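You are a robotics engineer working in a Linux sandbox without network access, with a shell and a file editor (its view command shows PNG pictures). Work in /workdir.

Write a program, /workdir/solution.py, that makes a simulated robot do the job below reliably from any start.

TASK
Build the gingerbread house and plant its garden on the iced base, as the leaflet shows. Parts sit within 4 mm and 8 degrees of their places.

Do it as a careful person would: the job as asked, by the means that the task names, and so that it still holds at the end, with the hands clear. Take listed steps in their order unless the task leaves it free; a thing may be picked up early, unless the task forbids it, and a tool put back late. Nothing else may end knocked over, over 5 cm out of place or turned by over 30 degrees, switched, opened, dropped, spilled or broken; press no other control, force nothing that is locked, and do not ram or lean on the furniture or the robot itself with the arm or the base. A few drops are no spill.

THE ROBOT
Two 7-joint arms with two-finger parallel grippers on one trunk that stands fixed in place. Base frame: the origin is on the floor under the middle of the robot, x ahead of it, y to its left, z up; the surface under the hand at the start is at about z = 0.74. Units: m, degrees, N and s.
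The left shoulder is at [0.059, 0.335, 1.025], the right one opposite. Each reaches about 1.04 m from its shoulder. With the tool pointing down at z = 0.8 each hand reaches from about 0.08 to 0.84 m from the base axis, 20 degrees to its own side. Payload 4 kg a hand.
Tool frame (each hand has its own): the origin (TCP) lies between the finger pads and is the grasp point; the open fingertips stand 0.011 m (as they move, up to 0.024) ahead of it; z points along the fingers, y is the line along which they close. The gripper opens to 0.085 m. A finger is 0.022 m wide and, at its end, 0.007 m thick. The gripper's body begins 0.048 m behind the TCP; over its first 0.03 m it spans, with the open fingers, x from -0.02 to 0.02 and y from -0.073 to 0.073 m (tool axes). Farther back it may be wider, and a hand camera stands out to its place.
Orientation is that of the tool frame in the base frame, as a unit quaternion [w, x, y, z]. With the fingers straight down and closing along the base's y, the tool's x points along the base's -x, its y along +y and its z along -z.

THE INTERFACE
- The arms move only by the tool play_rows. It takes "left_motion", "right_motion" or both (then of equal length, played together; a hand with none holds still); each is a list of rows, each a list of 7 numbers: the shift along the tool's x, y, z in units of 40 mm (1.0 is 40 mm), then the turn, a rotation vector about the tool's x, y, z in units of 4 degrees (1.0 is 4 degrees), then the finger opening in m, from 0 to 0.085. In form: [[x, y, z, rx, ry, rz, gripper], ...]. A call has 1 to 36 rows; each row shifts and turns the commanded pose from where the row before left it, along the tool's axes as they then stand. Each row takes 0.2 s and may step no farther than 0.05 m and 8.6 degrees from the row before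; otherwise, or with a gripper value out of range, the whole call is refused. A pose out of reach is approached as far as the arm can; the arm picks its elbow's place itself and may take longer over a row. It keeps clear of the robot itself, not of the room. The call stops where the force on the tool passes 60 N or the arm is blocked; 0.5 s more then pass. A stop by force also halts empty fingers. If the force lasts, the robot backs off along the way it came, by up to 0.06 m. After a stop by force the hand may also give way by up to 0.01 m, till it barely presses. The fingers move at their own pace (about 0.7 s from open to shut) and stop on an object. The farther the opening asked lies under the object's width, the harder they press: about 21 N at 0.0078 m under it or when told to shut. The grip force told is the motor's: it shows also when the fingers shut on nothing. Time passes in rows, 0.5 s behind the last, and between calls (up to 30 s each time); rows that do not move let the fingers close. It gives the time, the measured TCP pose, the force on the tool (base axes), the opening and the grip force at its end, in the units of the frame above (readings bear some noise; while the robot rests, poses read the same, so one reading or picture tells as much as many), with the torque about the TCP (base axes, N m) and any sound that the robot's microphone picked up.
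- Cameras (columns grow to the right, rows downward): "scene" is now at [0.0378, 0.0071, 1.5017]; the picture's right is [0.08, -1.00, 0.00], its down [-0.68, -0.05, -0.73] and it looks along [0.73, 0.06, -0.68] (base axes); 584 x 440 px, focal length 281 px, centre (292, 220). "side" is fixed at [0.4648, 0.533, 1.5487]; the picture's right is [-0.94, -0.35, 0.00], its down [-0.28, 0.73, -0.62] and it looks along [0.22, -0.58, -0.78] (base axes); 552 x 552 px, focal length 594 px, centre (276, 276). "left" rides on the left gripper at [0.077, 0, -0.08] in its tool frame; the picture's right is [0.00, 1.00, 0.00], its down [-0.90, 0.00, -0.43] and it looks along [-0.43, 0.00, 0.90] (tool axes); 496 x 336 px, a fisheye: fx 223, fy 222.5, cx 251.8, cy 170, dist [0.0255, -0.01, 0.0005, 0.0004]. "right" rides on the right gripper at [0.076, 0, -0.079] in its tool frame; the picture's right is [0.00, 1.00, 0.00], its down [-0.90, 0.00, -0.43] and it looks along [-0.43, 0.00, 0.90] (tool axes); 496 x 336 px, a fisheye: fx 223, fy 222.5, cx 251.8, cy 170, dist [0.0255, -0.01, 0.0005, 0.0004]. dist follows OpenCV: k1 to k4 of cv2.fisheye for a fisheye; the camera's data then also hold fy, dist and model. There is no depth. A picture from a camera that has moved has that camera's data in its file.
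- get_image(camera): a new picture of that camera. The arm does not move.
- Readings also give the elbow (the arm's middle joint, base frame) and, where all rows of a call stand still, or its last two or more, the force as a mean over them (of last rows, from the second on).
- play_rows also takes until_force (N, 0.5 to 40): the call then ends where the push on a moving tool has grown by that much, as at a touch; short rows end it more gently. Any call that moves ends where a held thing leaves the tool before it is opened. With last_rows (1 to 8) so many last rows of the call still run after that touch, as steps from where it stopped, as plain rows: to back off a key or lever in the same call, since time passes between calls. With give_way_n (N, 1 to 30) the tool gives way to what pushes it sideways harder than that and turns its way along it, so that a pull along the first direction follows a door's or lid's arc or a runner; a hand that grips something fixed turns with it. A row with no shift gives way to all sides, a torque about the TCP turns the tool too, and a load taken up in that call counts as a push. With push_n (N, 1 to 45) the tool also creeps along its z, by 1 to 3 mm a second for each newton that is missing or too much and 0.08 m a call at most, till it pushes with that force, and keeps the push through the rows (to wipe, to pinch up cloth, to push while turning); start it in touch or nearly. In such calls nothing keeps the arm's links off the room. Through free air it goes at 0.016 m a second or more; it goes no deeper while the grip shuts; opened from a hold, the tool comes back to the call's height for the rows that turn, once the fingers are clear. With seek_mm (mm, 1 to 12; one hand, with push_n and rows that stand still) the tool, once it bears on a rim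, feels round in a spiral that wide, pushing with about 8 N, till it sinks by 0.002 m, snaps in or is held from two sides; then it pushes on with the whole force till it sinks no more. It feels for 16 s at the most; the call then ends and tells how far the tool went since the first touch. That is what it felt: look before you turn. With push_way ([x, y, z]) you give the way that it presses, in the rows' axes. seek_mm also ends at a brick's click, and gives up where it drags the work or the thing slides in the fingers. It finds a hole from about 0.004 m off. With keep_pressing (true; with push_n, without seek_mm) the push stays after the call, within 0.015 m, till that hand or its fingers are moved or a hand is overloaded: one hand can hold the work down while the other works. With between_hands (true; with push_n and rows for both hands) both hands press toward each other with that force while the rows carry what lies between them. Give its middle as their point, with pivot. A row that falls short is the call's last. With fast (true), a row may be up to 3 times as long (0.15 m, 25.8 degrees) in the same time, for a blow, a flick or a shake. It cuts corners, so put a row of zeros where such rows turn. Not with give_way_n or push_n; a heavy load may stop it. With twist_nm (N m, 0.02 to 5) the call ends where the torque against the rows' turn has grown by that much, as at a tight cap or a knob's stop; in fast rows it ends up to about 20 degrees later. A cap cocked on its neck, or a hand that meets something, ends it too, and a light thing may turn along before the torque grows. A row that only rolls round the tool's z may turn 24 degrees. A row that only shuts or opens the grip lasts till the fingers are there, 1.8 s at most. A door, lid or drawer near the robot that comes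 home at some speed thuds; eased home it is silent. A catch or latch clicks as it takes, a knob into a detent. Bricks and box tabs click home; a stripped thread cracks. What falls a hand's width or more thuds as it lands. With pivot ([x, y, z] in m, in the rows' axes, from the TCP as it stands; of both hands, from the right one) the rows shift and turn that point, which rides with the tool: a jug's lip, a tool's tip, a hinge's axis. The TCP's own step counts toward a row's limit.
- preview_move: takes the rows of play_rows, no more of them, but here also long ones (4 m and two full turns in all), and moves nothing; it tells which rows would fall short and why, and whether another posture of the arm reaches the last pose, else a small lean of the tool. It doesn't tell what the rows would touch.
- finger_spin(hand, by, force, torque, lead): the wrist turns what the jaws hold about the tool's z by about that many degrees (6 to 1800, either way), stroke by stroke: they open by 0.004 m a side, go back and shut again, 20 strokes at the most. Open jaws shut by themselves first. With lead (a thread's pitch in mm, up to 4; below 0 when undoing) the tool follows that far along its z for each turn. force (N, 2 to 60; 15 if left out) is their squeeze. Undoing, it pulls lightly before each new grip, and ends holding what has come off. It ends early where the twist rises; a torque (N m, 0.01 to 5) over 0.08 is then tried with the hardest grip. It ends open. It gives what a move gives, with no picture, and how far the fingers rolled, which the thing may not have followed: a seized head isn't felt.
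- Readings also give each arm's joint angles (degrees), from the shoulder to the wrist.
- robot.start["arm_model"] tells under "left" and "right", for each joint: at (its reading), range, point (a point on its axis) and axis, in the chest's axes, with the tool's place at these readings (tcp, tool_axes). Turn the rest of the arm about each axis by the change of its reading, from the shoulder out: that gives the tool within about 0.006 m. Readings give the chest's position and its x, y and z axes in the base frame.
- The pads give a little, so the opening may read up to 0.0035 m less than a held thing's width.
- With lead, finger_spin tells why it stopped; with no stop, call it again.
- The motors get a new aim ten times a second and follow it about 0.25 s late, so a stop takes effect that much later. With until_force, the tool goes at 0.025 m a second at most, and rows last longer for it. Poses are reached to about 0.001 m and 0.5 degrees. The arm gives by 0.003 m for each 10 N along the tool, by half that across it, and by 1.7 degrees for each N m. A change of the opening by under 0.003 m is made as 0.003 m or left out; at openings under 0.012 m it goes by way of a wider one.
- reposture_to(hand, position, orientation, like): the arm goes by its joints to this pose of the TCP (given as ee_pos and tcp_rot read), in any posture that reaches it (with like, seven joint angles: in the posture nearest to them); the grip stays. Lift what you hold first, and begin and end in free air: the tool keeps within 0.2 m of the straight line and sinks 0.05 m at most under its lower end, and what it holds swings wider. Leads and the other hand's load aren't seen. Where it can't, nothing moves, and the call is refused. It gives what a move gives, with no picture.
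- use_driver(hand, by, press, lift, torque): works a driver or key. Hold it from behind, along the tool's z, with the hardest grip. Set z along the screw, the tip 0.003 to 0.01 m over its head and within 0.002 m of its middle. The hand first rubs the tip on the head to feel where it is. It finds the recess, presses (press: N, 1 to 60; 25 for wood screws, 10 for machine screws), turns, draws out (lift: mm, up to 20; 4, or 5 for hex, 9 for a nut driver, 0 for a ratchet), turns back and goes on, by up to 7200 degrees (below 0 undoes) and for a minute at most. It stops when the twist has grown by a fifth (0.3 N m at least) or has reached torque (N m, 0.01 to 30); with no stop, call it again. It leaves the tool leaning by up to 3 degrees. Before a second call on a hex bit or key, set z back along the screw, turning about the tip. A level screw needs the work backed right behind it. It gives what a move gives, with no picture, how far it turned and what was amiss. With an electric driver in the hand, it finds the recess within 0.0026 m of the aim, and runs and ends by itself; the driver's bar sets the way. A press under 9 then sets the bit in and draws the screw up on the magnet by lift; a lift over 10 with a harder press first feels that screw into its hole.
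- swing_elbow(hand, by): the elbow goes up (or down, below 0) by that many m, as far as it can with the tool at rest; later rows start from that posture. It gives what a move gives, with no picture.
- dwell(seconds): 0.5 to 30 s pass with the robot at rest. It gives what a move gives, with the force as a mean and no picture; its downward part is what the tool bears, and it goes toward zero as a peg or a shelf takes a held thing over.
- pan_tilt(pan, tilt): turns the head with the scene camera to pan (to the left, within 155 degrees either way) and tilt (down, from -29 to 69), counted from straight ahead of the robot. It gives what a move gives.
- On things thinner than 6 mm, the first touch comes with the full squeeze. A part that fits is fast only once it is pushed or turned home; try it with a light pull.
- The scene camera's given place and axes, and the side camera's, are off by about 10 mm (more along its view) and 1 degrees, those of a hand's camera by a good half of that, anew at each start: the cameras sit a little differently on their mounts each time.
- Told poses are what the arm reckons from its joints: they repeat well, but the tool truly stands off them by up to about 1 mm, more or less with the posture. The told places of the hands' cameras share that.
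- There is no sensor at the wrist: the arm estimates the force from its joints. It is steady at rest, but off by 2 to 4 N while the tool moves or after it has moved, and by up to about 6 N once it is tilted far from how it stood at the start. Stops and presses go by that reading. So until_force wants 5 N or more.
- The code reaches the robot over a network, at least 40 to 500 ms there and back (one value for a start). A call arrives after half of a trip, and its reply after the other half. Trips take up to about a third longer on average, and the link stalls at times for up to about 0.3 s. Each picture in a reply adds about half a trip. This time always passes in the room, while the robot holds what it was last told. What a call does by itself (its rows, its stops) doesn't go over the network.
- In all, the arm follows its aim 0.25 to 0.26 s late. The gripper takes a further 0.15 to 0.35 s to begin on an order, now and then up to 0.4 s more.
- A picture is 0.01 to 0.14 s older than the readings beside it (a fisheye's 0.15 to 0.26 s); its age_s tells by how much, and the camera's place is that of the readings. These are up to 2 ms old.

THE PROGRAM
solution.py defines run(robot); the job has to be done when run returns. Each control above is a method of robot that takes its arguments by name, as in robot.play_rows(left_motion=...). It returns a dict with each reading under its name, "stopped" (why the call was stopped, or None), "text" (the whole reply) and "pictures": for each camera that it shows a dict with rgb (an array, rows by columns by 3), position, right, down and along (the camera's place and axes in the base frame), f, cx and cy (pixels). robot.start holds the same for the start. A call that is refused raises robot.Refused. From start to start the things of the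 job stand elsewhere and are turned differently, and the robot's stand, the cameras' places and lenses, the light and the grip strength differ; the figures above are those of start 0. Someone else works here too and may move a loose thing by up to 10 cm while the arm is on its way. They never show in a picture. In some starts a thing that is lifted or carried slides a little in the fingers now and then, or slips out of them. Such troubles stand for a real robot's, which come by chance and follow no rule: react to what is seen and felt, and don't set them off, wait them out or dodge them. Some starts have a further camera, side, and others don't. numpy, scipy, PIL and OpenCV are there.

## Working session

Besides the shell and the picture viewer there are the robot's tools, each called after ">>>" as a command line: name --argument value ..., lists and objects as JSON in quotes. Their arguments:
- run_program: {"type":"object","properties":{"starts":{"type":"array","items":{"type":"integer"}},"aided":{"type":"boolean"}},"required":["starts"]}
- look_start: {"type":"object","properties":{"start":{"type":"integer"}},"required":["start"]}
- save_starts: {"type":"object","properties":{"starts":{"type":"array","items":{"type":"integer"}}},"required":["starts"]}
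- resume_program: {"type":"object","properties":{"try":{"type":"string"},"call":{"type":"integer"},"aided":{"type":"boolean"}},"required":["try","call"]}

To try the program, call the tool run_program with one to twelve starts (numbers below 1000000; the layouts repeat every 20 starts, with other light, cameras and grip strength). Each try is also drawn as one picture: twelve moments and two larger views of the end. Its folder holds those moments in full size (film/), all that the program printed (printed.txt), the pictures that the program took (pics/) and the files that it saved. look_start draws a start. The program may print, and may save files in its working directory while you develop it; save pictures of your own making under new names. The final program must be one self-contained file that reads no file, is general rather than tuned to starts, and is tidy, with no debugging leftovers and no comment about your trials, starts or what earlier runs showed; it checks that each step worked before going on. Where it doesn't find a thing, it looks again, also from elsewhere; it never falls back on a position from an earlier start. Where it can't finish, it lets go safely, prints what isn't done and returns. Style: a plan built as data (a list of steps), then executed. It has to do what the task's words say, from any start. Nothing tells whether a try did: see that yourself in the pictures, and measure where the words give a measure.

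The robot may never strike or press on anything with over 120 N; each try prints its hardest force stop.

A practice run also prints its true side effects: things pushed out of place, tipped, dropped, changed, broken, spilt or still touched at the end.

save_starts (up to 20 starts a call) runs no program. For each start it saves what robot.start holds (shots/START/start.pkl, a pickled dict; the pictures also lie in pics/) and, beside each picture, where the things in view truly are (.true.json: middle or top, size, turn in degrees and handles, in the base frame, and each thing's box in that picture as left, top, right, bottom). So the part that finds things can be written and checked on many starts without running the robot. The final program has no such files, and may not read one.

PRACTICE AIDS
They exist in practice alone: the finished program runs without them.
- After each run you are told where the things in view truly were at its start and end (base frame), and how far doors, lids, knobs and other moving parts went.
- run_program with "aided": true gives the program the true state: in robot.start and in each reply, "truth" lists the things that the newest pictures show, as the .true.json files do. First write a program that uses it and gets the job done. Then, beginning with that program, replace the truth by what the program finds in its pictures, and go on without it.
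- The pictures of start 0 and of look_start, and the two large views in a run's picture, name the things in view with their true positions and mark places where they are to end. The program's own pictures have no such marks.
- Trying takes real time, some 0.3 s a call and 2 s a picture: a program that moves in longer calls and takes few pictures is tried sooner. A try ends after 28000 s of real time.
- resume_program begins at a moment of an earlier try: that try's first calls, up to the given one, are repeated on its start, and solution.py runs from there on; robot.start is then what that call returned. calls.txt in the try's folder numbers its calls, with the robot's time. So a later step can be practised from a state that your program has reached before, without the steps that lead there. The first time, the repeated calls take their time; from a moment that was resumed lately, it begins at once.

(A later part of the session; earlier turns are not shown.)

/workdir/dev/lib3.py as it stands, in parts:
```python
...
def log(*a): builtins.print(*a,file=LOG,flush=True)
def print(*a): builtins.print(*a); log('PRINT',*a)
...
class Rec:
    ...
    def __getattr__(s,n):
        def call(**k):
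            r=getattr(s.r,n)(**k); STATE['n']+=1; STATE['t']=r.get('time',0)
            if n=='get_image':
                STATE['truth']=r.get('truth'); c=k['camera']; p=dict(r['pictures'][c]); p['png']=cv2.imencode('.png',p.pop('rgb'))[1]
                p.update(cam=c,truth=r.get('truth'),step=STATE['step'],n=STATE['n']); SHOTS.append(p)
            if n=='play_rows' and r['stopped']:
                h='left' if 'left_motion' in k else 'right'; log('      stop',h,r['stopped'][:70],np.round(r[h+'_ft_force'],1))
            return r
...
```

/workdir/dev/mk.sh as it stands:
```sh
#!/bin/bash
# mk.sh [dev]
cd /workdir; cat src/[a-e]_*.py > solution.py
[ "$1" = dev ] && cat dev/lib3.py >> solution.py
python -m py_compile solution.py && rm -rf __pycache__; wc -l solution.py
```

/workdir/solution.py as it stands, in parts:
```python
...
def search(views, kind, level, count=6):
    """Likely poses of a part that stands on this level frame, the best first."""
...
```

```bash
cd /workdir && ls runs/024_start101 && cat runs/024_start101/log.txt | cut -c1-200
```

```text
calls.txt
film
film.png
log.txt
pics
printed.txt
shots0.pkl
shots1.pkl
solution.py
== find the iced base #0 t=0
== measure the base with the right hand #5 t=0
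   mount [ 3.0  1.5 -2.2  0.5 -0.1 -0.7] base [-0.29, 0.29, -0.01, 0.0, 0.0, 0.05] [0.03, -0.04]
== find the parts on the right #38 t=0
    parts gable [12, 13, 14, 15] [(793.8, -255.1, 748.5, 90.0)]
    parts wall [12, 13, 14, 15] [(723.3, -255.2, 747.7, 90.1)]
    parts roof [12, 13, 14, 15] [(648.2, -255.1, 747.8, -0.1)]
    parts stick [12, 13, 14, 15] [(798.3, -10.4, 764.3, 90.1)]
    parts tree [12, 13, 14, 15] [(567.6, -249.6, 764.2, 0.1)]
    parts lollipop [12, 13, 14, 15] [(567.7, -309.7, 764.4, 0.1)]
    parts toadstool [12, 13, 14, 15] [(567.7, -190.0, 763.8, 0.1)]
== measure the base with the left hand #51 t=0
   mount [ 6.2  3.2  1.1  0.3 -0.2 -0.1] base [-0.03, 0.34, -0.37, 0.0, 0.0, 0.04] [0.07, -0.09]
== find the parts on the left #85 t=0
    parts gable [27, 28, 29, 30] [(793.9, 235.0, 747.8, 90.1)]
    parts wall [27, 28, 29, 30] [(723.5, 235.0, 747.3, 90.1)]
    parts roof [27, 28, 29, 30] [(648.4, 235.0, 747.2, -0.0)]
    parts stick [27, 28, 29, 30] []
    parts tree [27, 28, 29, 30] [(567.6, 251.1, 763.5, 0.0), (567.7, 155.3, 763.8, 0.0)]
    parts lollipop [27, 28, 29, 30] [(567.6, 203.1, 763.6, 0.0)]
    parts toadstool [27, 28, 29, 30] [(568.1, 299.0, 763.4, 0.0)]
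== left wall #98 t=0
    parts wall [31, 32] [(722.9, 235.3, 748.2, 89.9)]
    lower #113 [ 0.0 -0.5 -0.7] False sq 0.0
    fit reach_round wall [33] [-0.1 -0.1 -0.1  0.0  0.0 -0.0] 0.68/158 err[0.1 0.0 0.1] tilt0
    fit reach_round wall [31, 32, 33] [ 0.0 -0.1  0.1 -0.1 -0.1  0.0] 0.81/402 err[0.3 0.1 0.2] tilt0
    grip #133 True w 6.1 sq 3.8
    fit measure_hold wall [34] [-2.0  0.3 -0.7  0.4  1.6 -0.2] 0.94/82 err[-0.8  0.2 -0.8] tilt1
    lower #145 [ 0.5 -0.5  1.8] False sq 4.2
    fit in_place wall [35, 36] [-0.6 -0.6 -0.2 -0.5 -0.1  0.1] 0.92/224 err[-0.7 -0.1 -0.5] tilt0
== right wall #153 t=0
    parts wall [37, 38] [(723.8, -255.6, 747.4, 89.8)]
    lower #163 [-0.2  0.5 -0.5] False sq 0.0
    fit reach_round wall [39] [ 0.3  0.7 -0.0  0.1  0.0 -0.0] 0.79/177 err[-0.2  0.1 -0.6] tilt0
    fit reach_round wall [37, 38, 39] [0.2 0.4 0.5 0.2 0.1 0.0] 0.76/464 err[-0.2 -0.2 -0.0] tilt0
    grip #177 True w 6.1 sq 4.7
    fit measure_hold wall [40] [-0.0  0.2 -0.3 -0.3  0.3  0.3] 0.99/94 err[ 0.5  0.3 -0.3] tilt1
    lower #189 [ 0.5 -0.2  1.1] False sq 5.1
    fit in_place wall [41, 42] [ 0.5 -0.6 -0.3  0.6 -0.4  0.0] 0.97/206 err[ 0.0 -0.6 -0.3] tilt0
== back gable #197 t=0
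    parts gable [43, 44] [(793.0, -254.7, 748.8, 90.1)]
    lower #212 [1.8 0.2 1.9] False sq 0.2
    fit reach_round gable [45] [-0.2 -0.5 -0.3 -0.2 -0.0  0.0] 0.90/146 err[ 0.3 -0.4  0.7] tilt0
    fit reach_round gable [43, 44, 45] [-0.2 -0.2 -0.0 -0.1  0.2 -0.0] 0.87/354 err[ 0.4 -0.2  1.0] tilt0
    grip #232 True w 6.1 sq 4.1
    fit measure_hold gable [46] [-0.4  0.3 -1.3 -0.0 -0.0  0.1] 0.96/113 err[-0.6 -0.0 -1.1] tilt0
    lower #239 [ 0.2 -0.0  1.1] False sq 4.4
    fit in_place gable [47, 48] [-0.5  0.4 -1.5  0.0  0.0  0.0] 0.85/206 err[ 0.2  0.1 -1.3] tilt0
== front gable #247 t=0
    parts gable [49, 50] [(793.4, 234.8, 748.1, 89.9)]
    lower #263 [ 0.5 -0.3 -0.1] False sq 0.0
    fit reach_round gable [51] [ 0.6  0.1 -0.1 -0.2 -0.1  0.1] 0.99/140 err[0.2 0.2 0.2] tilt0
    fit reach_round gable [49, 50, 51] [ 0.3 -0.0  0.1 -0.2 -0.1 -0.0] 0.94/363 err[-0.1  0.1  0.4] tilt0
    grip #282 True w 6.1 sq 4.4
    fit measure_hold gable [52] [-0.5 -0.1 -1.7  0.1  0.4  0.2] 0.91/75 err[-0.2  0.3 -0.7] tilt0
    lower #295 [-0.1  0.2  1.9] False sq 4.5
    fit in_place gable [53, 54] [-0.4 -0.3 -0.3  0.8 -0.5  0.1] 0.92/153 err[-0.5 -0.9 -0.4] tilt0
== left roof #303 t=0
    parts roof [55, 56] [(648.6, 234.9, 747.0, 0.2)]
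    lower #314 [0.1 0.3 0.1] False sq 0.2
    fit reach_round roof [57] [ 0.3  0.4  0.2 -0.1  0.1 -0.0] 0.95/225 err[ 0.9  0.2 -0.4] tilt0
    fit reach_round roof [55, 56, 57] [-0.1  0.2  0.6  0.2  0.2  0.1] 0.92/593 err[ 0.6 -0.0  0.0] tilt0
    grip #327 True w 17.7 sq 13.0
    fit measure_hold roof [58] [-0.9  0.0  0.2  0.1  0.8  0.1] 0.76/166 err[ 0.2 -0.1  0.5] tilt35
    lower #339 [ 0.3 -0.1  0.8] False sq 13.4
    fit in_place roof [59, 60] [-0.1 -0.9 -0.4  1.9 -1.1  1.8] 0.67/218 err[-0.3 -0.3  0.1] tilt35
== right roof #347 t=0
    parts roof [61, 62] [(648.2, -255.0, 747.9, 0.1)]
    lower #359 [ 0.1 -0.1  0.7] False sq 0.0
    fit reach_round roof [63] [ 0.4  0.1  0.2 -0.3  0.1  0.1] 0.97/216 err[0.7 0.2 0.5] tilt0
    fit reach_round roof [61, 62, 63] [-0.0  0.1  0.5 -0.2  0.3  0.0] 0.97/578 err[0.3 0.1 0.8] tilt0
    grip #366 True w 17.7 sq 12.8
    fit measure_hold roof [64] [-0.4 -0.1 -0.9  0.2  0.1 -0.1] 0.96/111 err[-0.0 -0.7  0.8] tilt35
    lower #378 [ 0.2 -0.1  2.1] False sq 12.5
    fit in_place roof [65, 66] [ 1.3  1.4  0.3  0.3 -1.4 -1.4] 0.85/213 err[-0.4  0.1  0.1] tilt35
== peppermint stick on the ridge #386 t=0
    parts stick [67, 68] [(798.8, -9.8, 763.9, 90.1)]
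    lower #401 [ 1.3 -0.1  0.3] False sq 0.1
    fit reach_round stick [69] [ 0.1 -0.1 -0.0 -0.0 -0.1  0.1] 0.88/126 err[ 0.3  0.1 -0.1] tilt9
    fit reach_round stick [67, 68, 69] [ 0.1 -0.0 -0.1 -0.0 -0.0  0.0] 0.87/293 err[ 0.3  0.2 -0.2] tilt9
    grip #414 True w 11.9 sq 14.6
    fit measure_hold stick [70] [ 0.3  0.2 -0.2 -0.0  0.3 -0.2] 0.87/84 err[ 0.2  0.1 -0.7] tilt18
    lower #426 [0.6 0.2 0.2] False sq 14.2
    fit in_place stick [71, 72] [-0.2  0.7 -0.5  0.0  0.4 -0.8] 0.87/153 err[ 0.0  0.4 -0.5] tilt27
== first tree #434 t=0
    parts tree [73, 74] [(568.0, 251.1, 764.2, 0.0)]
    lower #449 [-0.2 -0.1 -0.2] False sq 0.1
    fit reach_round tree [75] [-0.0  1.1 -0.1 -0.1  0.1 -0.0] 0.95/73 err[0.0 1.2 0.1] tilt0
    fit reach_round tree [73, 74, 75] [-0.1  0.1 -0.5 -0.1  0.1 -0.0] 0.82/155 err[-0.1  0.2 -0.3] tilt0
    grip #458 True w 22.0 sq 10.2
    fit measure_hold tree [76] [-1.3  0.1 -0.0 -0.2  0.9  0.0] 0.90/52 err[-1.3 -0.1 -1.3] tilt0
    lower #470 [ 0.6 -0.2  0.5] False sq 10.2
    fit in_place tree [77, 78] [-0.3  0.3  0.7 -0.3 -0.7  0.0] 1.00/64 err[-0.3  0.3  0.3] tilt0
== second tree #478 t=0
    parts tree [79, 80] [(567.9, -249.8, 764.2, 0.1)]
    lower #490 [ 0.2 -0.1  0.6] False sq 0.1
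    fit reach_round tree [81] [-0.2 -1.0 -0.0  0.0 -0.0 -0.0] 0.91/70 err[-0.3 -0.8  0.2] tilt0
    fit reach_round tree [79, 80, 81] [-0.1 -0.3 -0.3  0.1 -0.0 -0.0] 0.90/149 err[-0.2 -0.1 -0.0] tilt0
    grip #505 True w 22.0 sq 12.4
    fit measure_hold tree [82] [-1.0  0.3  0.1 -0.1  0.6 -0.0] 0.84/50 err[-0.8 -0.0 -0.2] tilt0
    lower #513 [0.5 0.1 1.0] False sq 13.5
    fit in_place tree [83, 84] [-0.1 -0.1  1.1 -0.3 -0.1  0.0] 0.98/63 err[0.2 0.1 1.0] tilt0
== third tree #521 t=0
    parts tree [85, 86] [(567.7, 155.1, 764.2, 0.0)]
    lower #532 [ 0.6 -0.1 -0.5] False sq 0.1
    fit reach_round tree [87] [ 0.0 -0.9  0.1 -0.0  0.0 -0.0] 0.87/70 err[-0.3 -0.9  0.3] tilt0
    fit reach_round tree [85, 86, 87] [ 0.0 -0.1 -0.1  0.0  0.0  0.0] 0.89/150 err[-0.3 -0.1  0.1] tilt0
    grip #551 True w 22.0 sq 12.6
    fit measure_hold tree [88] [-0.4  0.1  0.2 -0.1  0.2 -0.0] 0.92/51 err[-0.3 -0.2 -0.2] tilt0
    lower #563 [-0.3  0.0  0.7] False sq 12.9
    fit in_place tree [89, 90] [-0.2  0.7  1.6 -0.2  0.2 -0.0] 0.98/64 err[0.1 1.0 1.6] tilt0
== right lollipop #571 t=0
    parts lollipop [91, 92] [(567.6, -309.9, 764.1, 0.1)]
    lower #586 [-0.1  0.0  0.1] False sq 0.0
    fit reach_round lollipop [93] [ 0.0  0.4 -0.0 -0.0 -0.0 -0.0] 0.72/46 err[-0.4  0.5  0.1] tilt0
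    fit reach_round lollipop [91, 92, 93] [ 0.0 -0.1 -0.2  0.0  0.0  0.0] 0.90/111 err[-0.4 -0.0 -0.1] tilt0
    grip #599 True w 19.1 sq 11.3
    fit measure_hold lollipop [94] [ 1.2  0.2 -1.9 -0.2  0.9  0.0] 0.62/26 err[ 2.8  0.3 -3.2] tilt0
    lower #609 [-0.0  0.3  0.3] False sq 11.1
    fit in_place lollipop [95, 96] [-0.2  0.5  0.5  0.0  0.2  0.0] 0.92/61 err[ 0.6 -0.2  0.5] tilt0
== left lollipop #617 t=0
    parts lollipop [97, 98] [(567.6, 203.2, 763.6, 0.0)]
    lower #633 [ 0.1  0.3 -0.4] False sq 0.0
    fit reach_round lollipop [99] [-0.1 -0.0 -0.1  0.0 -0.0 -0.0] 0.85/47 err[-0.4  0.2 -0.5] tilt0
    fit reach_round lollipop [97, 98, 99] [-0.0 -0.0 -0.1  0.0 -0.0 -0.0] 0.97/112 err[-0.4  0.2 -0.5] tilt0
    grip #640 True w 19.1 sq 10.0
    fit measure_hold lollipop [100] [ 0.7  0.1 -1.0 -0.2  0.7  0.0] 0.58/24 err[ 1.5  0.2 -2.1] tilt0
    lower #648 [-0.1  0.1  1.0] False sq 9.8
    fit in_place lollipop [101, 102] [-0.2  0.2  0.4  0.0  0.1 -0.0] 0.95/62 err[0.8 0.5 0.1] tilt0
== left toadstool #656 t=0
    parts toadstool [103, 104] [(568.0, 299.4, 763.6, 0.0)]
    lower #668 [-0.3 -0.3 -0.3] False sq 0.1
    fit reach_round toadstool [105] [ 0.2  0.4  0.0 -0.0 -0.0 -0.0] 0.89/53 err[ 0.2  0.7 -0.3] tilt0
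    fit reach_round toadstool [103, 104, 105] [ 0.1 -0.0 -0.4  0.0  0.0 -0.0] 0.87/124 err[ 0.1  0.3 -0.7] tilt0
    grip #687 True w 20.3 sq 12.3
    fit measure_hold toadstool [106] [-0.2 -0.1 -0.4  0.1  0.1  0.0] 1.00/28 err[-0.2 -0.3 -0.6] tilt0
    lower #699 [-0.0  0.3  0.9] False sq 12.7
    fit in_place toadstool [107, 108] [-0.6 -0.1 -0.0  0.2 -0.4 -0.0] 0.92/62 err[-0.5 -0.2 -0.4] tilt0
== right toadstool #707 t=0
    parts toadstool [109, 110] [(567.8, -190.0, 763.6, 0.1)]
    lower #723 [ 0.4 -0.8  0.6] False sq 0.1
    fit reach_round toadstool [111] [-0.3  0.2  0.0 -0.0 -0.0 -0.0] 0.82/51 err[-0.5  0.3 -0.3] tilt0
    fit reach_round toadstool [109, 110, 111] [-0.2  0.0  0.2  0.0 -0.0 -0.0] 0.89/120 err[-0.4  0.0 -0.2] tilt0
    grip #742 True w 20.3 sq 12.8
    fit measure_hold toadstool [112] [-0.1 -0.0 -0.7  0.0 -0.3  0.0] 1.00/26 err[ 0.5  0.2 -0.3] tilt0
    lower #754 [0.2 0.1 1.5] False sq 12.9
    fit in_place toadstool [113, 114] [ 0.3 -0.2 -0.6  0.0 -0.4  0.0] 0.94/63 err[ 0.5  0.0 -0.6] tilt0
== check the whole #762 t=0
    fit in_place wall [115, 116, 117, 118, 119, 120] [ 2.0 -0.4 -3.4  1.2 -1.1 -0.9] 0.89/56 err[ 1.2 -0.7 -3.4] tilt0
    fit in_place wall [115, 116, 117, 118, 119, 120] [ 2.7 -1.7 -4.0 -1.4 -0.7  0.6] 0.81/62 err[ 2.0 -0.7 -4.1] tilt0
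    fit in_place gable [115, 116, 117, 118, 119, 120] [ 1.2  0.4 -0.9 -0.2 -0.1 -0.2] 0.81/119 err[-0.2  0.3 -0.7] tilt0
    fit in_place gable [115, 116, 117, 118, 119, 120] [-0.5 -1.2 -0.2 -0.5  0.3 -0.1] 0.74/142 err[-0.0 -0.6  0.0] tilt0
    fit in_place roof [115, 116, 117, 118, 119, 120] [ 1.2 -1.5 -0.9  0.6  1.8 -0.6] 0.81/515 err[ 0.7 -0.3 -0.7] tilt35
    fit in_place roof [115, 116, 117, 118, 119, 120] [ 2.0  0.8 -0.6  0.2  1.8 -0.3] 0.75/525 err[ 0.9  0.5 -0.7] tilt35
    fit in_place stick [115, 116, 117, 118, 119, 120] [ 0.4  0.5 -0.9 -0.0  0.1 -0.7] 0.79/543 err[ 0.7  0.2 -0.9] tilt27
    fit in_place tree [115, 116, 117, 118, 119, 120] [-0.6  0.5  0.0 -0.2  0.2  0.0] 0.94/134 err[-0.3  0.2  0.0] tilt0
    fit in_place tree [115, 116, 117, 118, 119, 120] [ 0.3  0.0  1.3 -0.1 -0.9 -0.0] 0.90/135 err[0.4 0.2 1.3] tilt0
    fit in_place tree [115, 116, 117, 118, 119, 120] [ 0.6  0.8  1.9 -0.0 -1.1 -0.0] 0.85/122 err[0.6 1.0 1.9] tilt0
    fit in_place lollipop [115, 116, 117, 118, 119, 120] [-0.5  0.6  1.2 -0.3 -0.2  0.0] 0.95/127 err[ 0.2 -0.2  1.2] tilt0
    fit in_place lollipop [115, 116, 117, 118, 119, 120] [-0.7  0.1  1.1 -0.1  0.1 -0.0] 0.95/131 err[0.0 0.3 1.1] tilt0
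    fit in_place toadstool [115, 116, 117, 118, 119, 120] [-0.5  0.1  0.1  0.4  0.3  0.0] 0.84/121 err[-0.2 -0.4  0.0] tilt0
    fit in_place toadstool [115, 116, 117, 118, 119, 120] [ 0.2 -0.3 -0.0  0.1  0.1  0.0] 0.91/131 err[ 0.4 -0.1 -0.0] tilt0
PRINT The house is built and the garden planted.
end t=1106 calls 788 shots 121
```

View /workdir/runs/024_start101/film.png

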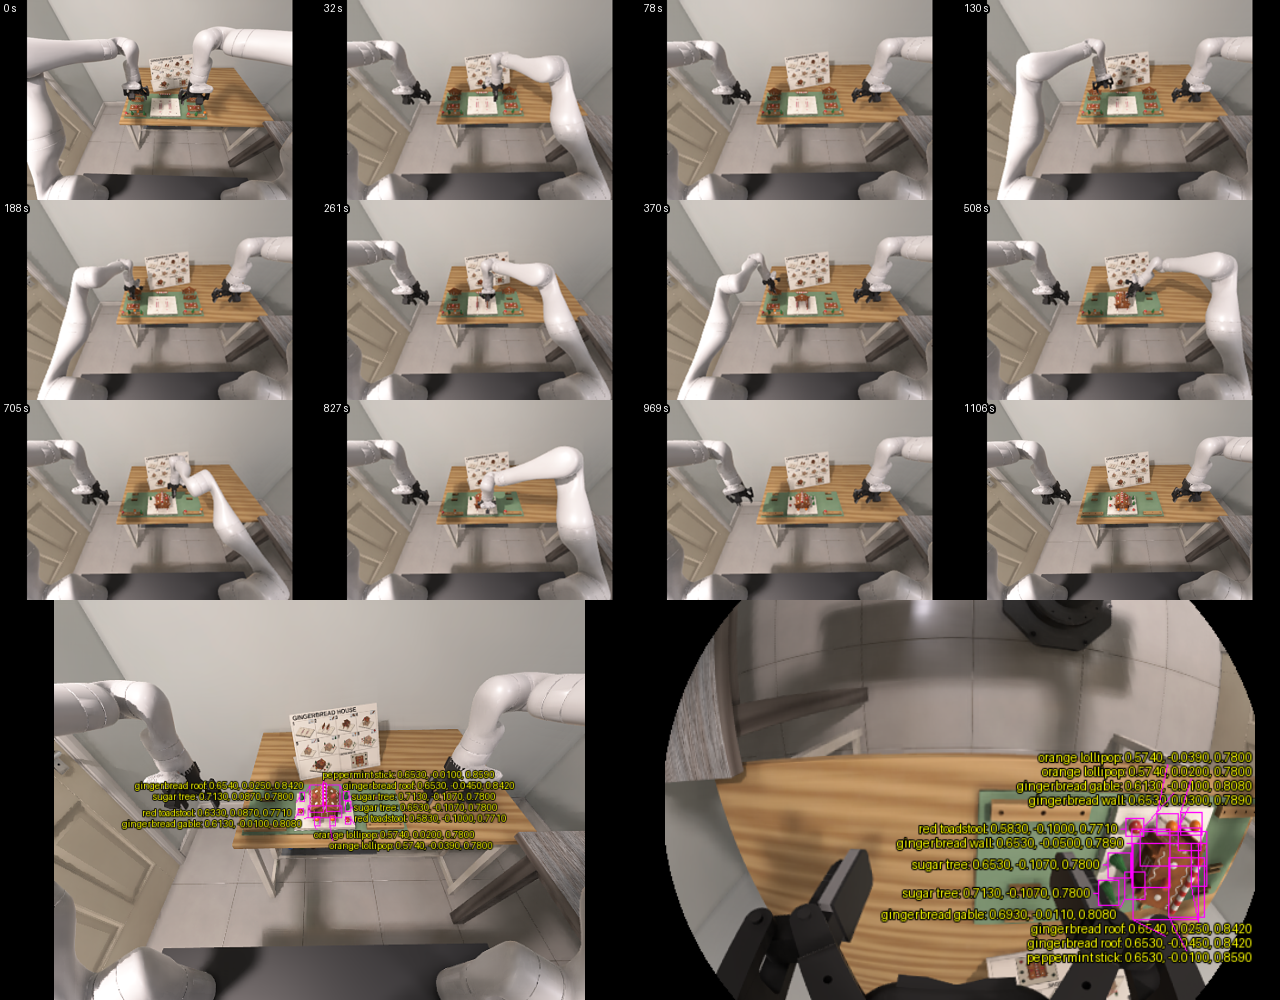

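```bash
cd /workdir && df -h . | tail -1; du -sh runs runs/024_start101/*; cp solution.py dev/sol_v1.py; cat > dev/sm.py <<'E'
"""sm.py RUN : anomalies in the logs of a run"""
import sys,glob,re
import numpy as np
def vec(s): return np.array([float(x) for x in re.findall(r'-?\d+\.\d+',s)])
for d in sorted(glob.glob('/workdir/runs/%s_*'%sys.argv[1])):
    print('#####',d.split('/')[-1]); step=''; cnt={}
    for l in open(d+'/log.txt'):
        l=l.rstrip(); t=l.split(); bad=False
        if not t: continue
        if t[0]=='==': step=l[3:].split(' #')[0]; cnt={}; continue
        key=t[0]+(t[1] if t[0] in('fit','parts') else ''); cnt[key]=cnt.get(key,0)+1
        B=re.findall(r'\[[^\]]*\]',l)
        if t[0]=='fit':
            sh=float(re.search(r'(\d\.\d\d)/',l).group(1)); v=vec(B[1]); e=vec(B[2]) if len(B)>2 else np.zeros(3)
            lim=2.5 if 'whole' not in step else 5
            bad=sh<0.56 or np.abs(v).max()>lim or np.abs(e).max()>lim+.7
        elif t[0]=='parts': bad='find the' not in step and (cnt[key]>1 or B[1]=='[]')
        elif t[0]=='lower': bad='True' in l or cnt[key]>2 or vec(B[0])[2]>2.8
        elif t[0]=='grip': bad='False' in l or float(t[-1])<2.5 or float(t[-1])>17
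        elif t[0]=='mount': b=vec(B[1]); bad=np.abs(b[:2]).max()>1.2 or abs(b[2])>1.8 or abs(b[5])>.35
        elif t[0]=='PRINT': bad='is built' not in l
        else: bad=True
        if bad: print('  %-14s'%step[:14],l.strip()[:190])
E
python dev/sm.py 024; sed -i "s/r.get('time',0)/r.get('time_s',r.get('time',0))/" dev/lib3.py; dev/mk.sh dev
```

```text
/dev/vda        252G  1.9G   80G   3% /
446M	runs
##### 024_start101
  check the whol end t=1106 calls 788 shots 121
993 solution.py
```

>>> run_program --starts '[102,103,104,105,106,107,108,109]' --aided true

```text
start 102: the program ran to its end; ended at 1125 s after 830 calls; force stops 0; side effects: none; picture: runs/025_start102/film.png
truly, at the start (base frame, m): gingerbread wall middle [0.723, 0.235, 0.773], turned -90.0 degrees; gingerbread gable middle [0.793, 0.235, 0.792], turned -90.0 degrees; gingerbread roof middle [0.648, 0.235, 0.759], turned 0.0 degrees; gingerbread wall middle [0.723, -0.255, 0.773], turned -90.0 degrees; gingerbread gable middle [0.793, -0.255, 0.792], turned -90.0 degrees; gingerbread roof middle [0.648, -0.255, 0.759], turned 0.0 degrees; peppermint stick middle [0.799, -0.01, 0.764], turned 0.0 degrees; sugar tree middle [0.568, 0.155, 0.78], turned -90.0 degrees; sugar tree middle [0.568, 0.251, 0.78], turned -90.0 degrees; sugar tree middle [0.568, -0.25, 0.78], turned -90.0 degrees; orange lollipop middle [0.568, 0.203, 0.78], turned -90.0 degrees; orange lollipop middle [0.568, -0.31, 0.78], turned -90.0 degrees; red toadstool middle [0.568, 0.299, 0.771], turned -90.0 degrees; red toadstool middle [0.568, -0.19, 0.771], turned -90.0 degrees; iced base middle [0.653, -0.01, 0.759], turned -90.0 degrees; green work board middle [0.683, -0.01, 0.752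], turned -90.0 degrees
truly, at the end (base frame, m): gingerbread wall middle [0.653, 0.03, 0.789], turned -180.0 degrees; gingerbread gable middle [0.613, -0.011, 0.808], turned -90.0 degrees; gingerbread roof middle [0.654, 0.025, 0.842], turned 91.0 degrees; gingerbread wall middle [0.653, -0.05, 0.789], turned 0.0 degrees; gingerbread gable middle [0.693, -0.009, 0.808], turned -90.0 degrees; gingerbread roof middle [0.653, -0.045, 0.842], turned -89.0 degrees; peppermint stick middle [0.654, -0.01, 0.859], turned -89.0 degrees; sugar tree middle [0.653, -0.107, 0.78], turned -90.0 degrees; sugar tree middle [0.713, 0.086, 0.78], turned -90.0 degrees; sugar tree middle [0.713, -0.107, 0.78], turned -90.0 degrees; orange lollipop middle [0.574, 0.02, 0.78], turned -180.0 degrees; orange lollipop middle [0.575, -0.04, 0.78], turned 0.0 degrees; red toadstool middle [0.632, 0.086, 0.771], turned -90.0 degrees; red toadstool middle [0.583, -0.1, 0.771], turned -90.0 degrees
The house is built and the garden planted.

start 103: the program ran to its end; ended at 1010 s after 781 calls; force stops 0; side effects: none; picture: runs/025_start103/film.png
truly, at the start (base frame, m): gingerbread wall middle [0.723, 0.235, 0.773], turned -90.0 degrees; gingerbread gable middle [0.793, 0.235, 0.792], turned -90.0 degrees; gingerbread roof middle [0.648, 0.235, 0.759], turned 0.0 degrees; gingerbread wall middle [0.723, -0.255, 0.773], turned -90.0 degrees; gingerbread gable middle [0.793, -0.255, 0.792], turned -90.0 degrees; gingerbread roof middle [0.648, -0.255, 0.759], turned 0.0 degrees; peppermint stick middle [0.799, -0.01, 0.764], turned 0.0 degrees; sugar tree middle [0.568, 0.155, 0.78], turned -90.0 degrees; sugar tree middle [0.568, 0.251, 0.78],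 turned -90.0 degrees; sugar tree middle [0.568, -0.25, 0.78], turned -90.0 degrees; orange lollipop middle [0.568, 0.203, 0.78], turned -90.0 degrees; orange lollipop middle [0.568, -0.31, 0.78], turned -90.0 degrees; red toadstool middle [0.568, 0.299, 0.771], turned -90.0 degrees; red toadstool middle [0.568, -0.19, 0.771], turned -90.0 degrees; iced base middle [0.653, -0.01, 0.759], turned -90.0 degrees; green work board middle [0.683, -0.01, 0.752], turned -90.0 degrees
truly, at the end (base frame, m): gingerbread wall middle [0.653, 0.029, 0.789], turned 180.0 degrees; gingerbread gable middle [0.613, -0.01, 0.808], turned -90.0 degrees; gingerbread roof middle [0.652, 0.025, 0.842], turned 90.0 degrees; gingerbread wall middle [0.653, -0.05, 0.789], turned 0.0 degrees; gingerbread gable middle [0.693, -0.01, 0.808], turned -90.0 degrees; gingerbread roof middle [0.653, -0.045, 0.842], turned -90.0 degrees; peppermint stick middle [0.653, -0.01, 0.858], turned -90.0 degrees; sugar tree middle [0.654, -0.107, 0.78], turned -90.0 degrees; sugar tree middle [0.713, 0.086, 0.78], turned -90.0 degrees; sugar tree middle [0.713, -0.107, 0.78], turned -90.0 degrees; orange lollipop middle [0.575, 0.019, 0.78], turned 180.0 degrees; orange lollipop middle [0.574, -0.04, 0.78], turned 0.0 degrees; red toadstool middle [0.632, 0.087, 0.771], turned -90.0 degrees; red toadstool middle [0.583, -0.1, 0.771], turned -90.0 degrees
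The house is built and the garden planted.

start 104: the program ran to its end; ended at 1065 s after 794 calls; force stops 0; side effects: none; picture: runs/025_start104/film.png
truly, at the start (base frame, m): gingerbread wall middle [0.723, 0.235, 0.773], turned -90.0 degrees; gingerbread gable middle [0.793, 0.235, 0.792], turned -90.0 degrees; gingerbread roof middle [0.648, 0.235, 0.759], turned 0.0 degrees; gingerbread wall middle [0.723, -0.255, 0.773], turned -90.0 degrees; gingerbread gable middle [0.793, -0.255, 0.792], turned -90.0 degrees; gingerbread roof middle [0.648, -0.255, 0.759], turned 0.0 degrees; peppermint stick middle [0.799, -0.01, 0.764], turned 0.0 degrees; sugar tree middle [0.568, 0.155, 0.78], turned -90.0 degrees; sugar tree middle [0.568, 0.251, 0.78], turned -90.0 degrees; sugar tree middle [0.568, -0.25, 0.78], turned -90.0 degrees; orange lollipop middle [0.568, 0.203, 0.78], turned -90.0 degrees; orange lollipop middle [0.568, -0.31, 0.78], turned -90.0 degrees; red toadstool middle [0.568, 0.299, 0.771], turned -90.0 degrees; red toadstool middle [0.568, -0.19, 0.771], turned -90.0 degrees; iced base middle [0.653, -0.01, 0.759], turned -90.0 degrees; green work board middle [0.683, -0.01, 0.752], turned -90.0 degrees
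truly, at the end (base frame, m): gingerbread wall middle [0.652, 0.03, 0.789], turned -180.0 degrees; gingerbread gable middle [0.613, -0.011, 0.808], turned -90.0 degrees; gingerbread roof middle [0.653, 0.024, 0.842], turned 90.0 degrees; gingerbread wall middle [0.653, -0.05, 0.789], turned 0.0 degrees; gingerbread gable middle [0.693, -0.011, 0.808], turned -90.0 degrees; gingerbread roof middle [0.653, -0.046, 0.842], turned -90.0 degrees; peppermint stick middle [0.652, -0.011, 0.859], turned -90.0 degrees; sugar tree middle [0.653, -0.107, 0.78], turned -90.0 degrees; sugar tree middle [0.713, 0.086, 0.78], turned -90.0 degrees; sugar tree middle [0.713, -0.107, 0.78], turned -90.0 degrees; orange lollipop middle [0.574, 0.02, 0.78], turned -180.0 degrees; orange lollipop middle [0.574, -0.04, 0.78], turned -6.0 degrees; red toadstool middle [0.633, 0.087, 0.771], turned -96.0 degrees; red toadstool middle [0.583, -0.1, 0.771], turned -90.0 degrees
The house is built and the garden planted.

start 105: the program ran to its end; ended at 1153 s after 823 calls; force stops 0; side effects: none; picture: runs/025_start105/film.png
truly, at the start (base frame, m): gingerbread wall middle [0.723, 0.235, 0.773], turned -90.0 degrees; gingerbread gable middle [0.793, 0.235, 0.792], turned -90.0 degrees; gingerbread roof middle [0.648, 0.235, 0.759], turned 0.0 degrees; gingerbread wall middle [0.723, -0.255, 0.773], turned -90.0 degrees; gingerbread gable middle [0.793, -0.255, 0.792], turned -90.0 degrees; gingerbread roof middle [0.648, -0.255, 0.759], turned 0.0 degrees; peppermint stick middle [0.799, -0.01, 0.764], turned 0.0 degrees; sugar tree middle [0.568, 0.155, 0.78], turned -90.0 degrees; sugar tree middle [0.568, 0.251, 0.78], turned -90.0 degrees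; sugar tree middle [0.568, -0.25, 0.78], turned -90.0 degrees; orange lollipop middle [0.568, 0.203, 0.78], turned -90.0 degrees; orange lollipop middle [0.568, -0.31, 0.78], turned -90.0 degrees; red toadstool middle [0.568, 0.299, 0.771], turned -90.0 degrees; red toadstool middle [0.568, -0.19, 0.771], turned -90.0 degrees; iced base middle [0.653, -0.01, 0.759], turned -90.0 degrees; green work board middle [0.683, -0.01, 0.752], turned -90.0 degrees
truly, at the end (base frame, m): gingerbread wall middle [0.653, 0.03, 0.789], turned -180.0 degrees; gingerbread gable middle [0.613, -0.01, 0.808], turned -90.0 degrees; gingerbread roof middle [0.653, 0.025, 0.842], turned 90.0 degrees; gingerbread wall middle [0.653, -0.05, 0.789], turned 0.0 degrees; gingerbread gable middle [0.693, -0.01, 0.808], turned -90.0 degrees; gingerbread roof middle [0.653, -0.045, 0.842], turned -90.0 degrees; peppermint stick middle [0.653, -0.01, 0.859], turned -90.0 degrees; sugar tree middle [0.652, -0.108, 0.78], turned -90.0 degrees; sugar tree middle [0.714, 0.086, 0.78], turned -98.0 degrees; sugar tree middle [0.713, -0.107, 0.78], turned -90.0 degrees; orange lollipop middle [0.574, 0.02, 0.78], turned -180.0 degrees; orange lollipop middle [0.575, -0.04, 0.78], turned 0.0 degrees; red toadstool middle [0.632, 0.086, 0.771], turned -90.0 degrees; red toadstool middle [0.582, -0.1, 0.771], turned -98.0 degrees
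The house is built and the garden planted.

start 106: the program ran to its end; ended at 1035 s after 790 calls; force stops 0; side effects: none; picture: runs/025_start106/film.png
truly, at the start (base frame, m): gingerbread wall middle [0.723, 0.235, 0.773], turned -90.0 degrees; gingerbread gable middle [0.793, 0.235, 0.792], turned -90.0 degrees; gingerbread roof middle [0.648, 0.235, 0.759], turned 0.0 degrees; gingerbread wall middle [0.723, -0.255, 0.773], turned -90.0 degrees; gingerbread gable middle [0.793, -0.255, 0.792], turned -90.0 degrees; gingerbread roof middle [0.648, -0.255, 0.759], turned 0.0 degrees; peppermint stick middle [0.799, -0.01, 0.764], turned 0.0 degrees; sugar tree middle [0.568, 0.155, 0.78], turned -90.0 degrees; sugar tree middle [0.568, 0.251, 0.78], turned -90.0 degrees; sugar tree middle [0.568, -0.25, 0.78], turned -90.0 degrees; orange lollipop middle [0.568, 0.203, 0.78], turned -90.0 degrees; orange lollipop middle [0.568, -0.31, 0.78], turned -90.0 degrees; red toadstool middle [0.568, 0.299, 0.771], turned -90.0 degrees; red toadstool middle [0.568, -0.19, 0.771], turned -90.0 degrees; iced base middle [0.653, -0.01, 0.759], turned -90.0 degrees; green work board middle [0.683, -0.01, 0.752], turned -90.0 degrees
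truly, at the end (base frame, m): gingerbread wall middle [0.653, 0.03, 0.789], turned 179.0 degrees; gingerbread gable middle [0.613, -0.009, 0.808], turned -90.0 degrees; gingerbread roof middle [0.652, 0.025, 0.842], turned 89.0 degrees; gingerbread wall middle [0.653, -0.05, 0.789], turned 0.0 degrees; gingerbread gable middle [0.693, -0.011, 0.808], turned -90.0 degrees; gingerbread roof middle [0.654, -0.045, 0.842], turned -91.0 degrees; peppermint stick middle [0.652, -0.01, 0.859], turned -91.0 degrees; sugar tree middle [0.654, -0.107, 0.78], turned -90.0 degrees; sugar tree middle [0.713, 0.086, 0.78], turned -90.0 degrees; sugar tree middle [0.714, -0.107, 0.78], turned -90.0 degrees; orange lollipop middle [0.575, 0.02, 0.78], turned -180.0 degrees; orange lollipop middle [0.574, -0.04, 0.78], turned 0.0 degrees; red toadstool middle [0.633, 0.087, 0.771], turned -90.0 degrees; red toadstool middle [0.583, -0.1, 0.771], turned -90.0 degrees
The house is built and the garden planted.

start 107: the program ran to its end; ended at 1308 s after 805 calls; force stops 0; side effects: none; picture: runs/025_start107/film.png
truly, at the start (base frame, m): gingerbread wall middle [0.723, 0.235, 0.773], turned -90.0 degrees; gingerbread gable middle [0.793, 0.235, 0.792], turned -90.0 degrees; gingerbread roof middle [0.648, 0.235, 0.759], turned 0.0 degrees; gingerbread wall middle [0.723, -0.255, 0.773], turned -90.0 degrees; gingerbread gable middle [0.793, -0.255, 0.792], turned -90.0 degrees; gingerbread roof middle [0.648, -0.255, 0.759], turned 0.0 degrees; peppermint stick middle [0.799, -0.01, 0.764], turned 0.0 degrees; sugar tree middle [0.568, 0.155, 0.78], turned -90.0 degrees; sugar tree middle [0.568, 0.251, 0.78], turned -90.0 degrees; sugar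 tree middle [0.568, -0.25, 0.78], turned -90.0 degrees; orange lollipop middle [0.568, 0.203, 0.78], turned -90.0 degrees; orange lollipop middle [0.568, -0.31, 0.78], turned -90.0 degrees; red toadstool middle [0.568, 0.299, 0.771], turned -90.0 degrees; red toadstool middle [0.568, -0.19, 0.771], turned -90.0 degrees; iced base middle [0.653, -0.01, 0.759], turned -90.0 degrees; green work board middle [0.683, -0.01, 0.752], turned -90.0 degrees
truly, at the end (base frame, m): gingerbread wall middle [0.653, 0.03, 0.789], turned 180.0 degrees; gingerbread gable middle [0.613, -0.011, 0.808], turned -90.0 degrees; gingerbread roof middle [0.653, 0.024, 0.842], turned 90.0 degrees; gingerbread wall middle [0.653, -0.05, 0.789], turned 0.0 degrees; gingerbread gable middle [0.692, -0.011, 0.808], turned -90.0 degrees; gingerbread roof middle [0.652, -0.045, 0.842], turned -90.0 degrees; peppermint stick middle [0.652, -0.011, 0.858], turned -90.0 degrees; sugar tree middle [0.652, -0.107, 0.78], turned -90.0 degrees; sugar tree middle [0.713, 0.086, 0.78], turned -90.0 degrees; sugar tree middle [0.712, -0.107, 0.78], turned -90.0 degrees; orange lollipop middle [0.575, 0.019, 0.78], turned -180.0 degrees; orange lollipop middle [0.574, -0.04, 0.78], turned 0.0 degrees; red toadstool middle [0.632, 0.086, 0.771], turned -90.0 degrees; red toadstool middle [0.582, -0.1, 0.771], turned -90.0 degrees
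The house is built and the garden planted.

start 108: the program ran to its end; ended at 1246 s after 817 calls; force stops 0; side effects: none; picture: runs/025_start108/film.png
truly, at the start (base frame, m): gingerbread wall middle [0.723, 0.235, 0.773], turned -90.0 degrees; gingerbread gable middle [0.793, 0.235, 0.792], turned -90.0 degrees; gingerbread roof middle [0.648, 0.235, 0.759], turned 0.0 degrees; gingerbread wall middle [0.723, -0.255, 0.773], turned -90.0 degrees; gingerbread gable middle [0.793, -0.255, 0.792], turned -90.0 degrees; gingerbread roof middle [0.648, -0.255, 0.759], turned 0.0 degrees; peppermint stick middle [0.799, -0.01, 0.764], turned 0.0 degrees; sugar tree middle [0.568, 0.155, 0.78], turned -90.0 degrees; sugar tree middle [0.568, 0.251, 0.78], turned -90.0 degrees; sugar tree middle [0.568, -0.25, 0.78], turned -90.0 degrees; orange lollipop middle [0.568, 0.203, 0.78], turned -90.0 degrees; orange lollipop middle [0.568, -0.31, 0.78], turned -90.0 degrees; red toadstool middle [0.568, 0.299, 0.771], turned -90.0 degrees; red toadstool middle [0.568, -0.19, 0.771], turned -90.0 degrees; iced base middle [0.653, -0.01, 0.759], turned -90.0 degrees; green work board middle [0.683, -0.01, 0.752], turned -90.0 degrees
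truly, at the end (base frame, m): gingerbread wall middle [0.653, 0.03, 0.789], turned -180.0 degrees; gingerbread gable middle [0.613, -0.01, 0.808], turned -90.0 degrees; gingerbread roof middle [0.653, 0.025, 0.842], turned 90.0 degrees; gingerbread wall middle [0.653, -0.05, 0.789], turned 0.0 degrees; gingerbread gable middle [0.694, -0.01, 0.808], turned -90.0 degrees; gingerbread roof middle [0.653, -0.045, 0.842], turned -90.0 degrees; peppermint stick middle [0.653, -0.01, 0.858], turned -90.0 degrees; sugar tree middle [0.654, -0.107, 0.78], turned -90.0 degrees; sugar tree middle [0.713, 0.086, 0.78], turned -90.0 degrees; sugar tree middle [0.713, -0.107, 0.78], turned -90.0 degrees; orange lollipop middle [0.574, 0.02, 0.78], turned -180.0 degrees; orange lollipop middle [0.574, -0.04, 0.78], turned 0.0 degrees; red toadstool middle [0.633, 0.087, 0.771], turned -90.0 degrees; red toadstool middle [0.583, -0.1, 0.771], turned -90.0 degrees
The house is built and the garden planted.

start 109: the program ran to its end; ended at 1297 s after 806 calls; force stops 0; side effects: none; picture: runs/025_start109/film.png
truly, at the start (base frame, m): gingerbread wall middle [0.723, 0.235, 0.773], turned -90.0 degrees; gingerbread gable middle [0.793, 0.235, 0.792], turned -90.0 degrees; gingerbread roof middle [0.648, 0.235, 0.759], turned 0.0 degrees; gingerbread wall middle [0.723, -0.255, 0.773], turned -90.0 degrees; gingerbread gable middle [0.793, -0.255, 0.792], turned -90.0 degrees; gingerbread roof middle [0.648, -0.255, 0.759], turned 0.0 degrees; peppermint stick middle [0.799, -0.01, 0.764], turned 0.0 degrees; sugar tree middle [0.568, 0.155, 0.78], turned -90.0 degrees; sugar tree middle [0.568, 0.251, 0.78], turned -90.0 degrees; sugar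 tree middle [0.568, -0.25, 0.78], turned -90.0 degrees; orange lollipop middle [0.568, 0.203, 0.78], turned -90.0 degrees; orange lollipop middle [0.568, -0.31, 0.78], turned -90.0 degrees; red toadstool middle [0.568, 0.299, 0.771], turned -90.0 degrees; red toadstool middle [0.568, -0.19, 0.771], turned -90.0 degrees; iced base middle [0.653, -0.01, 0.759], turned -90.0 degrees; green work board middle [0.683, -0.01, 0.752], turned -90.0 degrees
truly, at the end (base frame, m): gingerbread wall middle [0.653, 0.03, 0.789], turned 180.0 degrees; gingerbread gable middle [0.613, -0.009, 0.808], turned -90.0 degrees; gingerbread roof middle [0.653, 0.025, 0.842], turned 89.0 degrees; gingerbread wall middle [0.654, -0.05, 0.789], turned 0.0 degrees; gingerbread gable middle [0.694, -0.01, 0.808], turned -90.0 degrees; gingerbread roof middle [0.653, -0.045, 0.842], turned -91.0 degrees; peppermint stick middle [0.653, -0.01, 0.859], turned -91.0 degrees; sugar tree middle [0.653, -0.107, 0.78], turned -83.0 degrees; sugar tree middle [0.714, 0.087, 0.78], turned -90.0 degrees; sugar tree middle [0.713, -0.107, 0.78], turned -90.0 degrees; orange lollipop middle [0.575, 0.02, 0.78], turned -180.0 degrees; orange lollipop middle [0.575, -0.04, 0.78], turned 7.0 degrees; red toadstool middle [0.632, 0.087, 0.771], turned -90.0 degrees; red toadstool middle [0.583, -0.1, 0.771], turned -90.0 degrees
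The house is built and the garden planted.
```

```bash
cd /workdir; python dev/sm.py 025
```

```text
##### 025_start102
  left wall      fit in_place wall [35, 36] [ 0.3 -1.0 -2.6 -0.9 -0.1  0.3] 0.93/265 err[ 1.2 -1.0 -2.5] tilt0
  check the whol end t=1125 calls 830 shots 121
##### 025_start103
  right roof     fit in_place roof [65, 66] [ 0.3  0.0  0.6 -0.3 -3.1 -1.4] 0.66/206 err[-1.4 -0.1  0.6] tilt35
  third tree     stop right stopped in row 17 (right hand): the force on the tool changed by as mu [ 0.7 -1.3  1.4]
  third tree     lower #574 [0.7 0.3 0.8] True sq 6.2
  right lollipop stop right stopped in row 17 (right hand): the force on the tool changed by as mu [ 0.0 -1.9  1.8]
  right lollipop lower #620 [0.1 0.6 1.2] True sq 6.9
  check the whol end t=1010 calls 781 shots 121
##### 025_start104
  check the whol end t=1065 calls 794 shots 121
##### 025_start105
  left wall      stop left stopped in row 12 (left hand): the force on the tool changed by as muc [ 1.4 -1.1  2.9]
  left wall      lower #145 [-0.1  0.5  1.9] True sq 3.8
  peppermint sti fit in_place stick [71, 72] [-0.1 -0.5 -2.8  0.0 -0.2  0.0] 0.83/128 err[ 0.0  0.3 -2.6] tilt14
  right lollipop fit measure_hold lollipop [94] [ 0.2 -0.1 -0.3  0.0  0.2 -0.0] 0.50/22 err[ 0.4 -1.1 -0.3] tilt0
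  check the whol end t=1153 calls 823 shots 121
##### 025_start106
  left roof      fit measure_hold roof [58] [-1.0  0.1 -5.8 -0.1 -0.2  1.1] 0.76/165 err[-1.2  0.2  1.4] tilt35
  right lollipop fit measure_hold lollipop [94] [ 2.0  0.1 -1.5 -0.1  1.3  0.0] 0.50/28 err[ 2.0 -0.4 -2.8] tilt0
  check the whol end t=1035 calls 790 shots 121
##### 025_start107
  right wall     stop right stopped in row 12 (right hand): the force on the tool changed by as mu [ 0.0 -0.9  0.9]
  right wall     lower #183 [ 0.2 -0.4  2.1] True sq 5.8
  right lollipop fit measure_hold lollipop [94] [ 1.0  0.1 -0.4 -0.1  0.6  0.0] 0.52/23 err[ 0.3 -0.8 -1.6] tilt0
  right lollipop stop right stopped in row 17 (right hand): the force on the tool changed by as mu [0.8 0.4 1.2]
  right lollipop lower #624 [0.2 0.1 0.8] True sq 11.8
  left lollipop  stop left stopped in row 17 (left hand): the force on the tool changed by as muc [ 0.1 -1.1  0.7]
  left lollipop  lower #675 [ 0.1 -0.6  0.2] True sq 9.8
  check the whol fit in_place wall [115, 116, 117, 118, 119, 120] [ 3.1 -0.5 -2.2 -0.7 -1.3  1.5] 0.55/58 err[ 1.1 -0.9 -2.5] tilt0
  check the whol end t=1308 calls 805 shots 121
##### 025_start108
  right roof     parts roof [63, 64] [(672.9, -217.0, 748.0, 0.6)]
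  right roof     fit measure_hold roof [66] [ 0.2  0.2 -3.1 -0.0 -2.2  0.7] 0.96/116 err[ 0.3 -0.2 -0.3] tilt33
  check the whol end t=1246 calls 817 shots 123
##### 025_start109
  right lollipop fit measure_hold lollipop [94] [ 1.0  0.0 -0.9 -0.0  0.8  0.0] 0.54/24 err[ 0.8  0.3 -0.8] tilt0
  check the whol end t=1297 calls 806 shots 121
```

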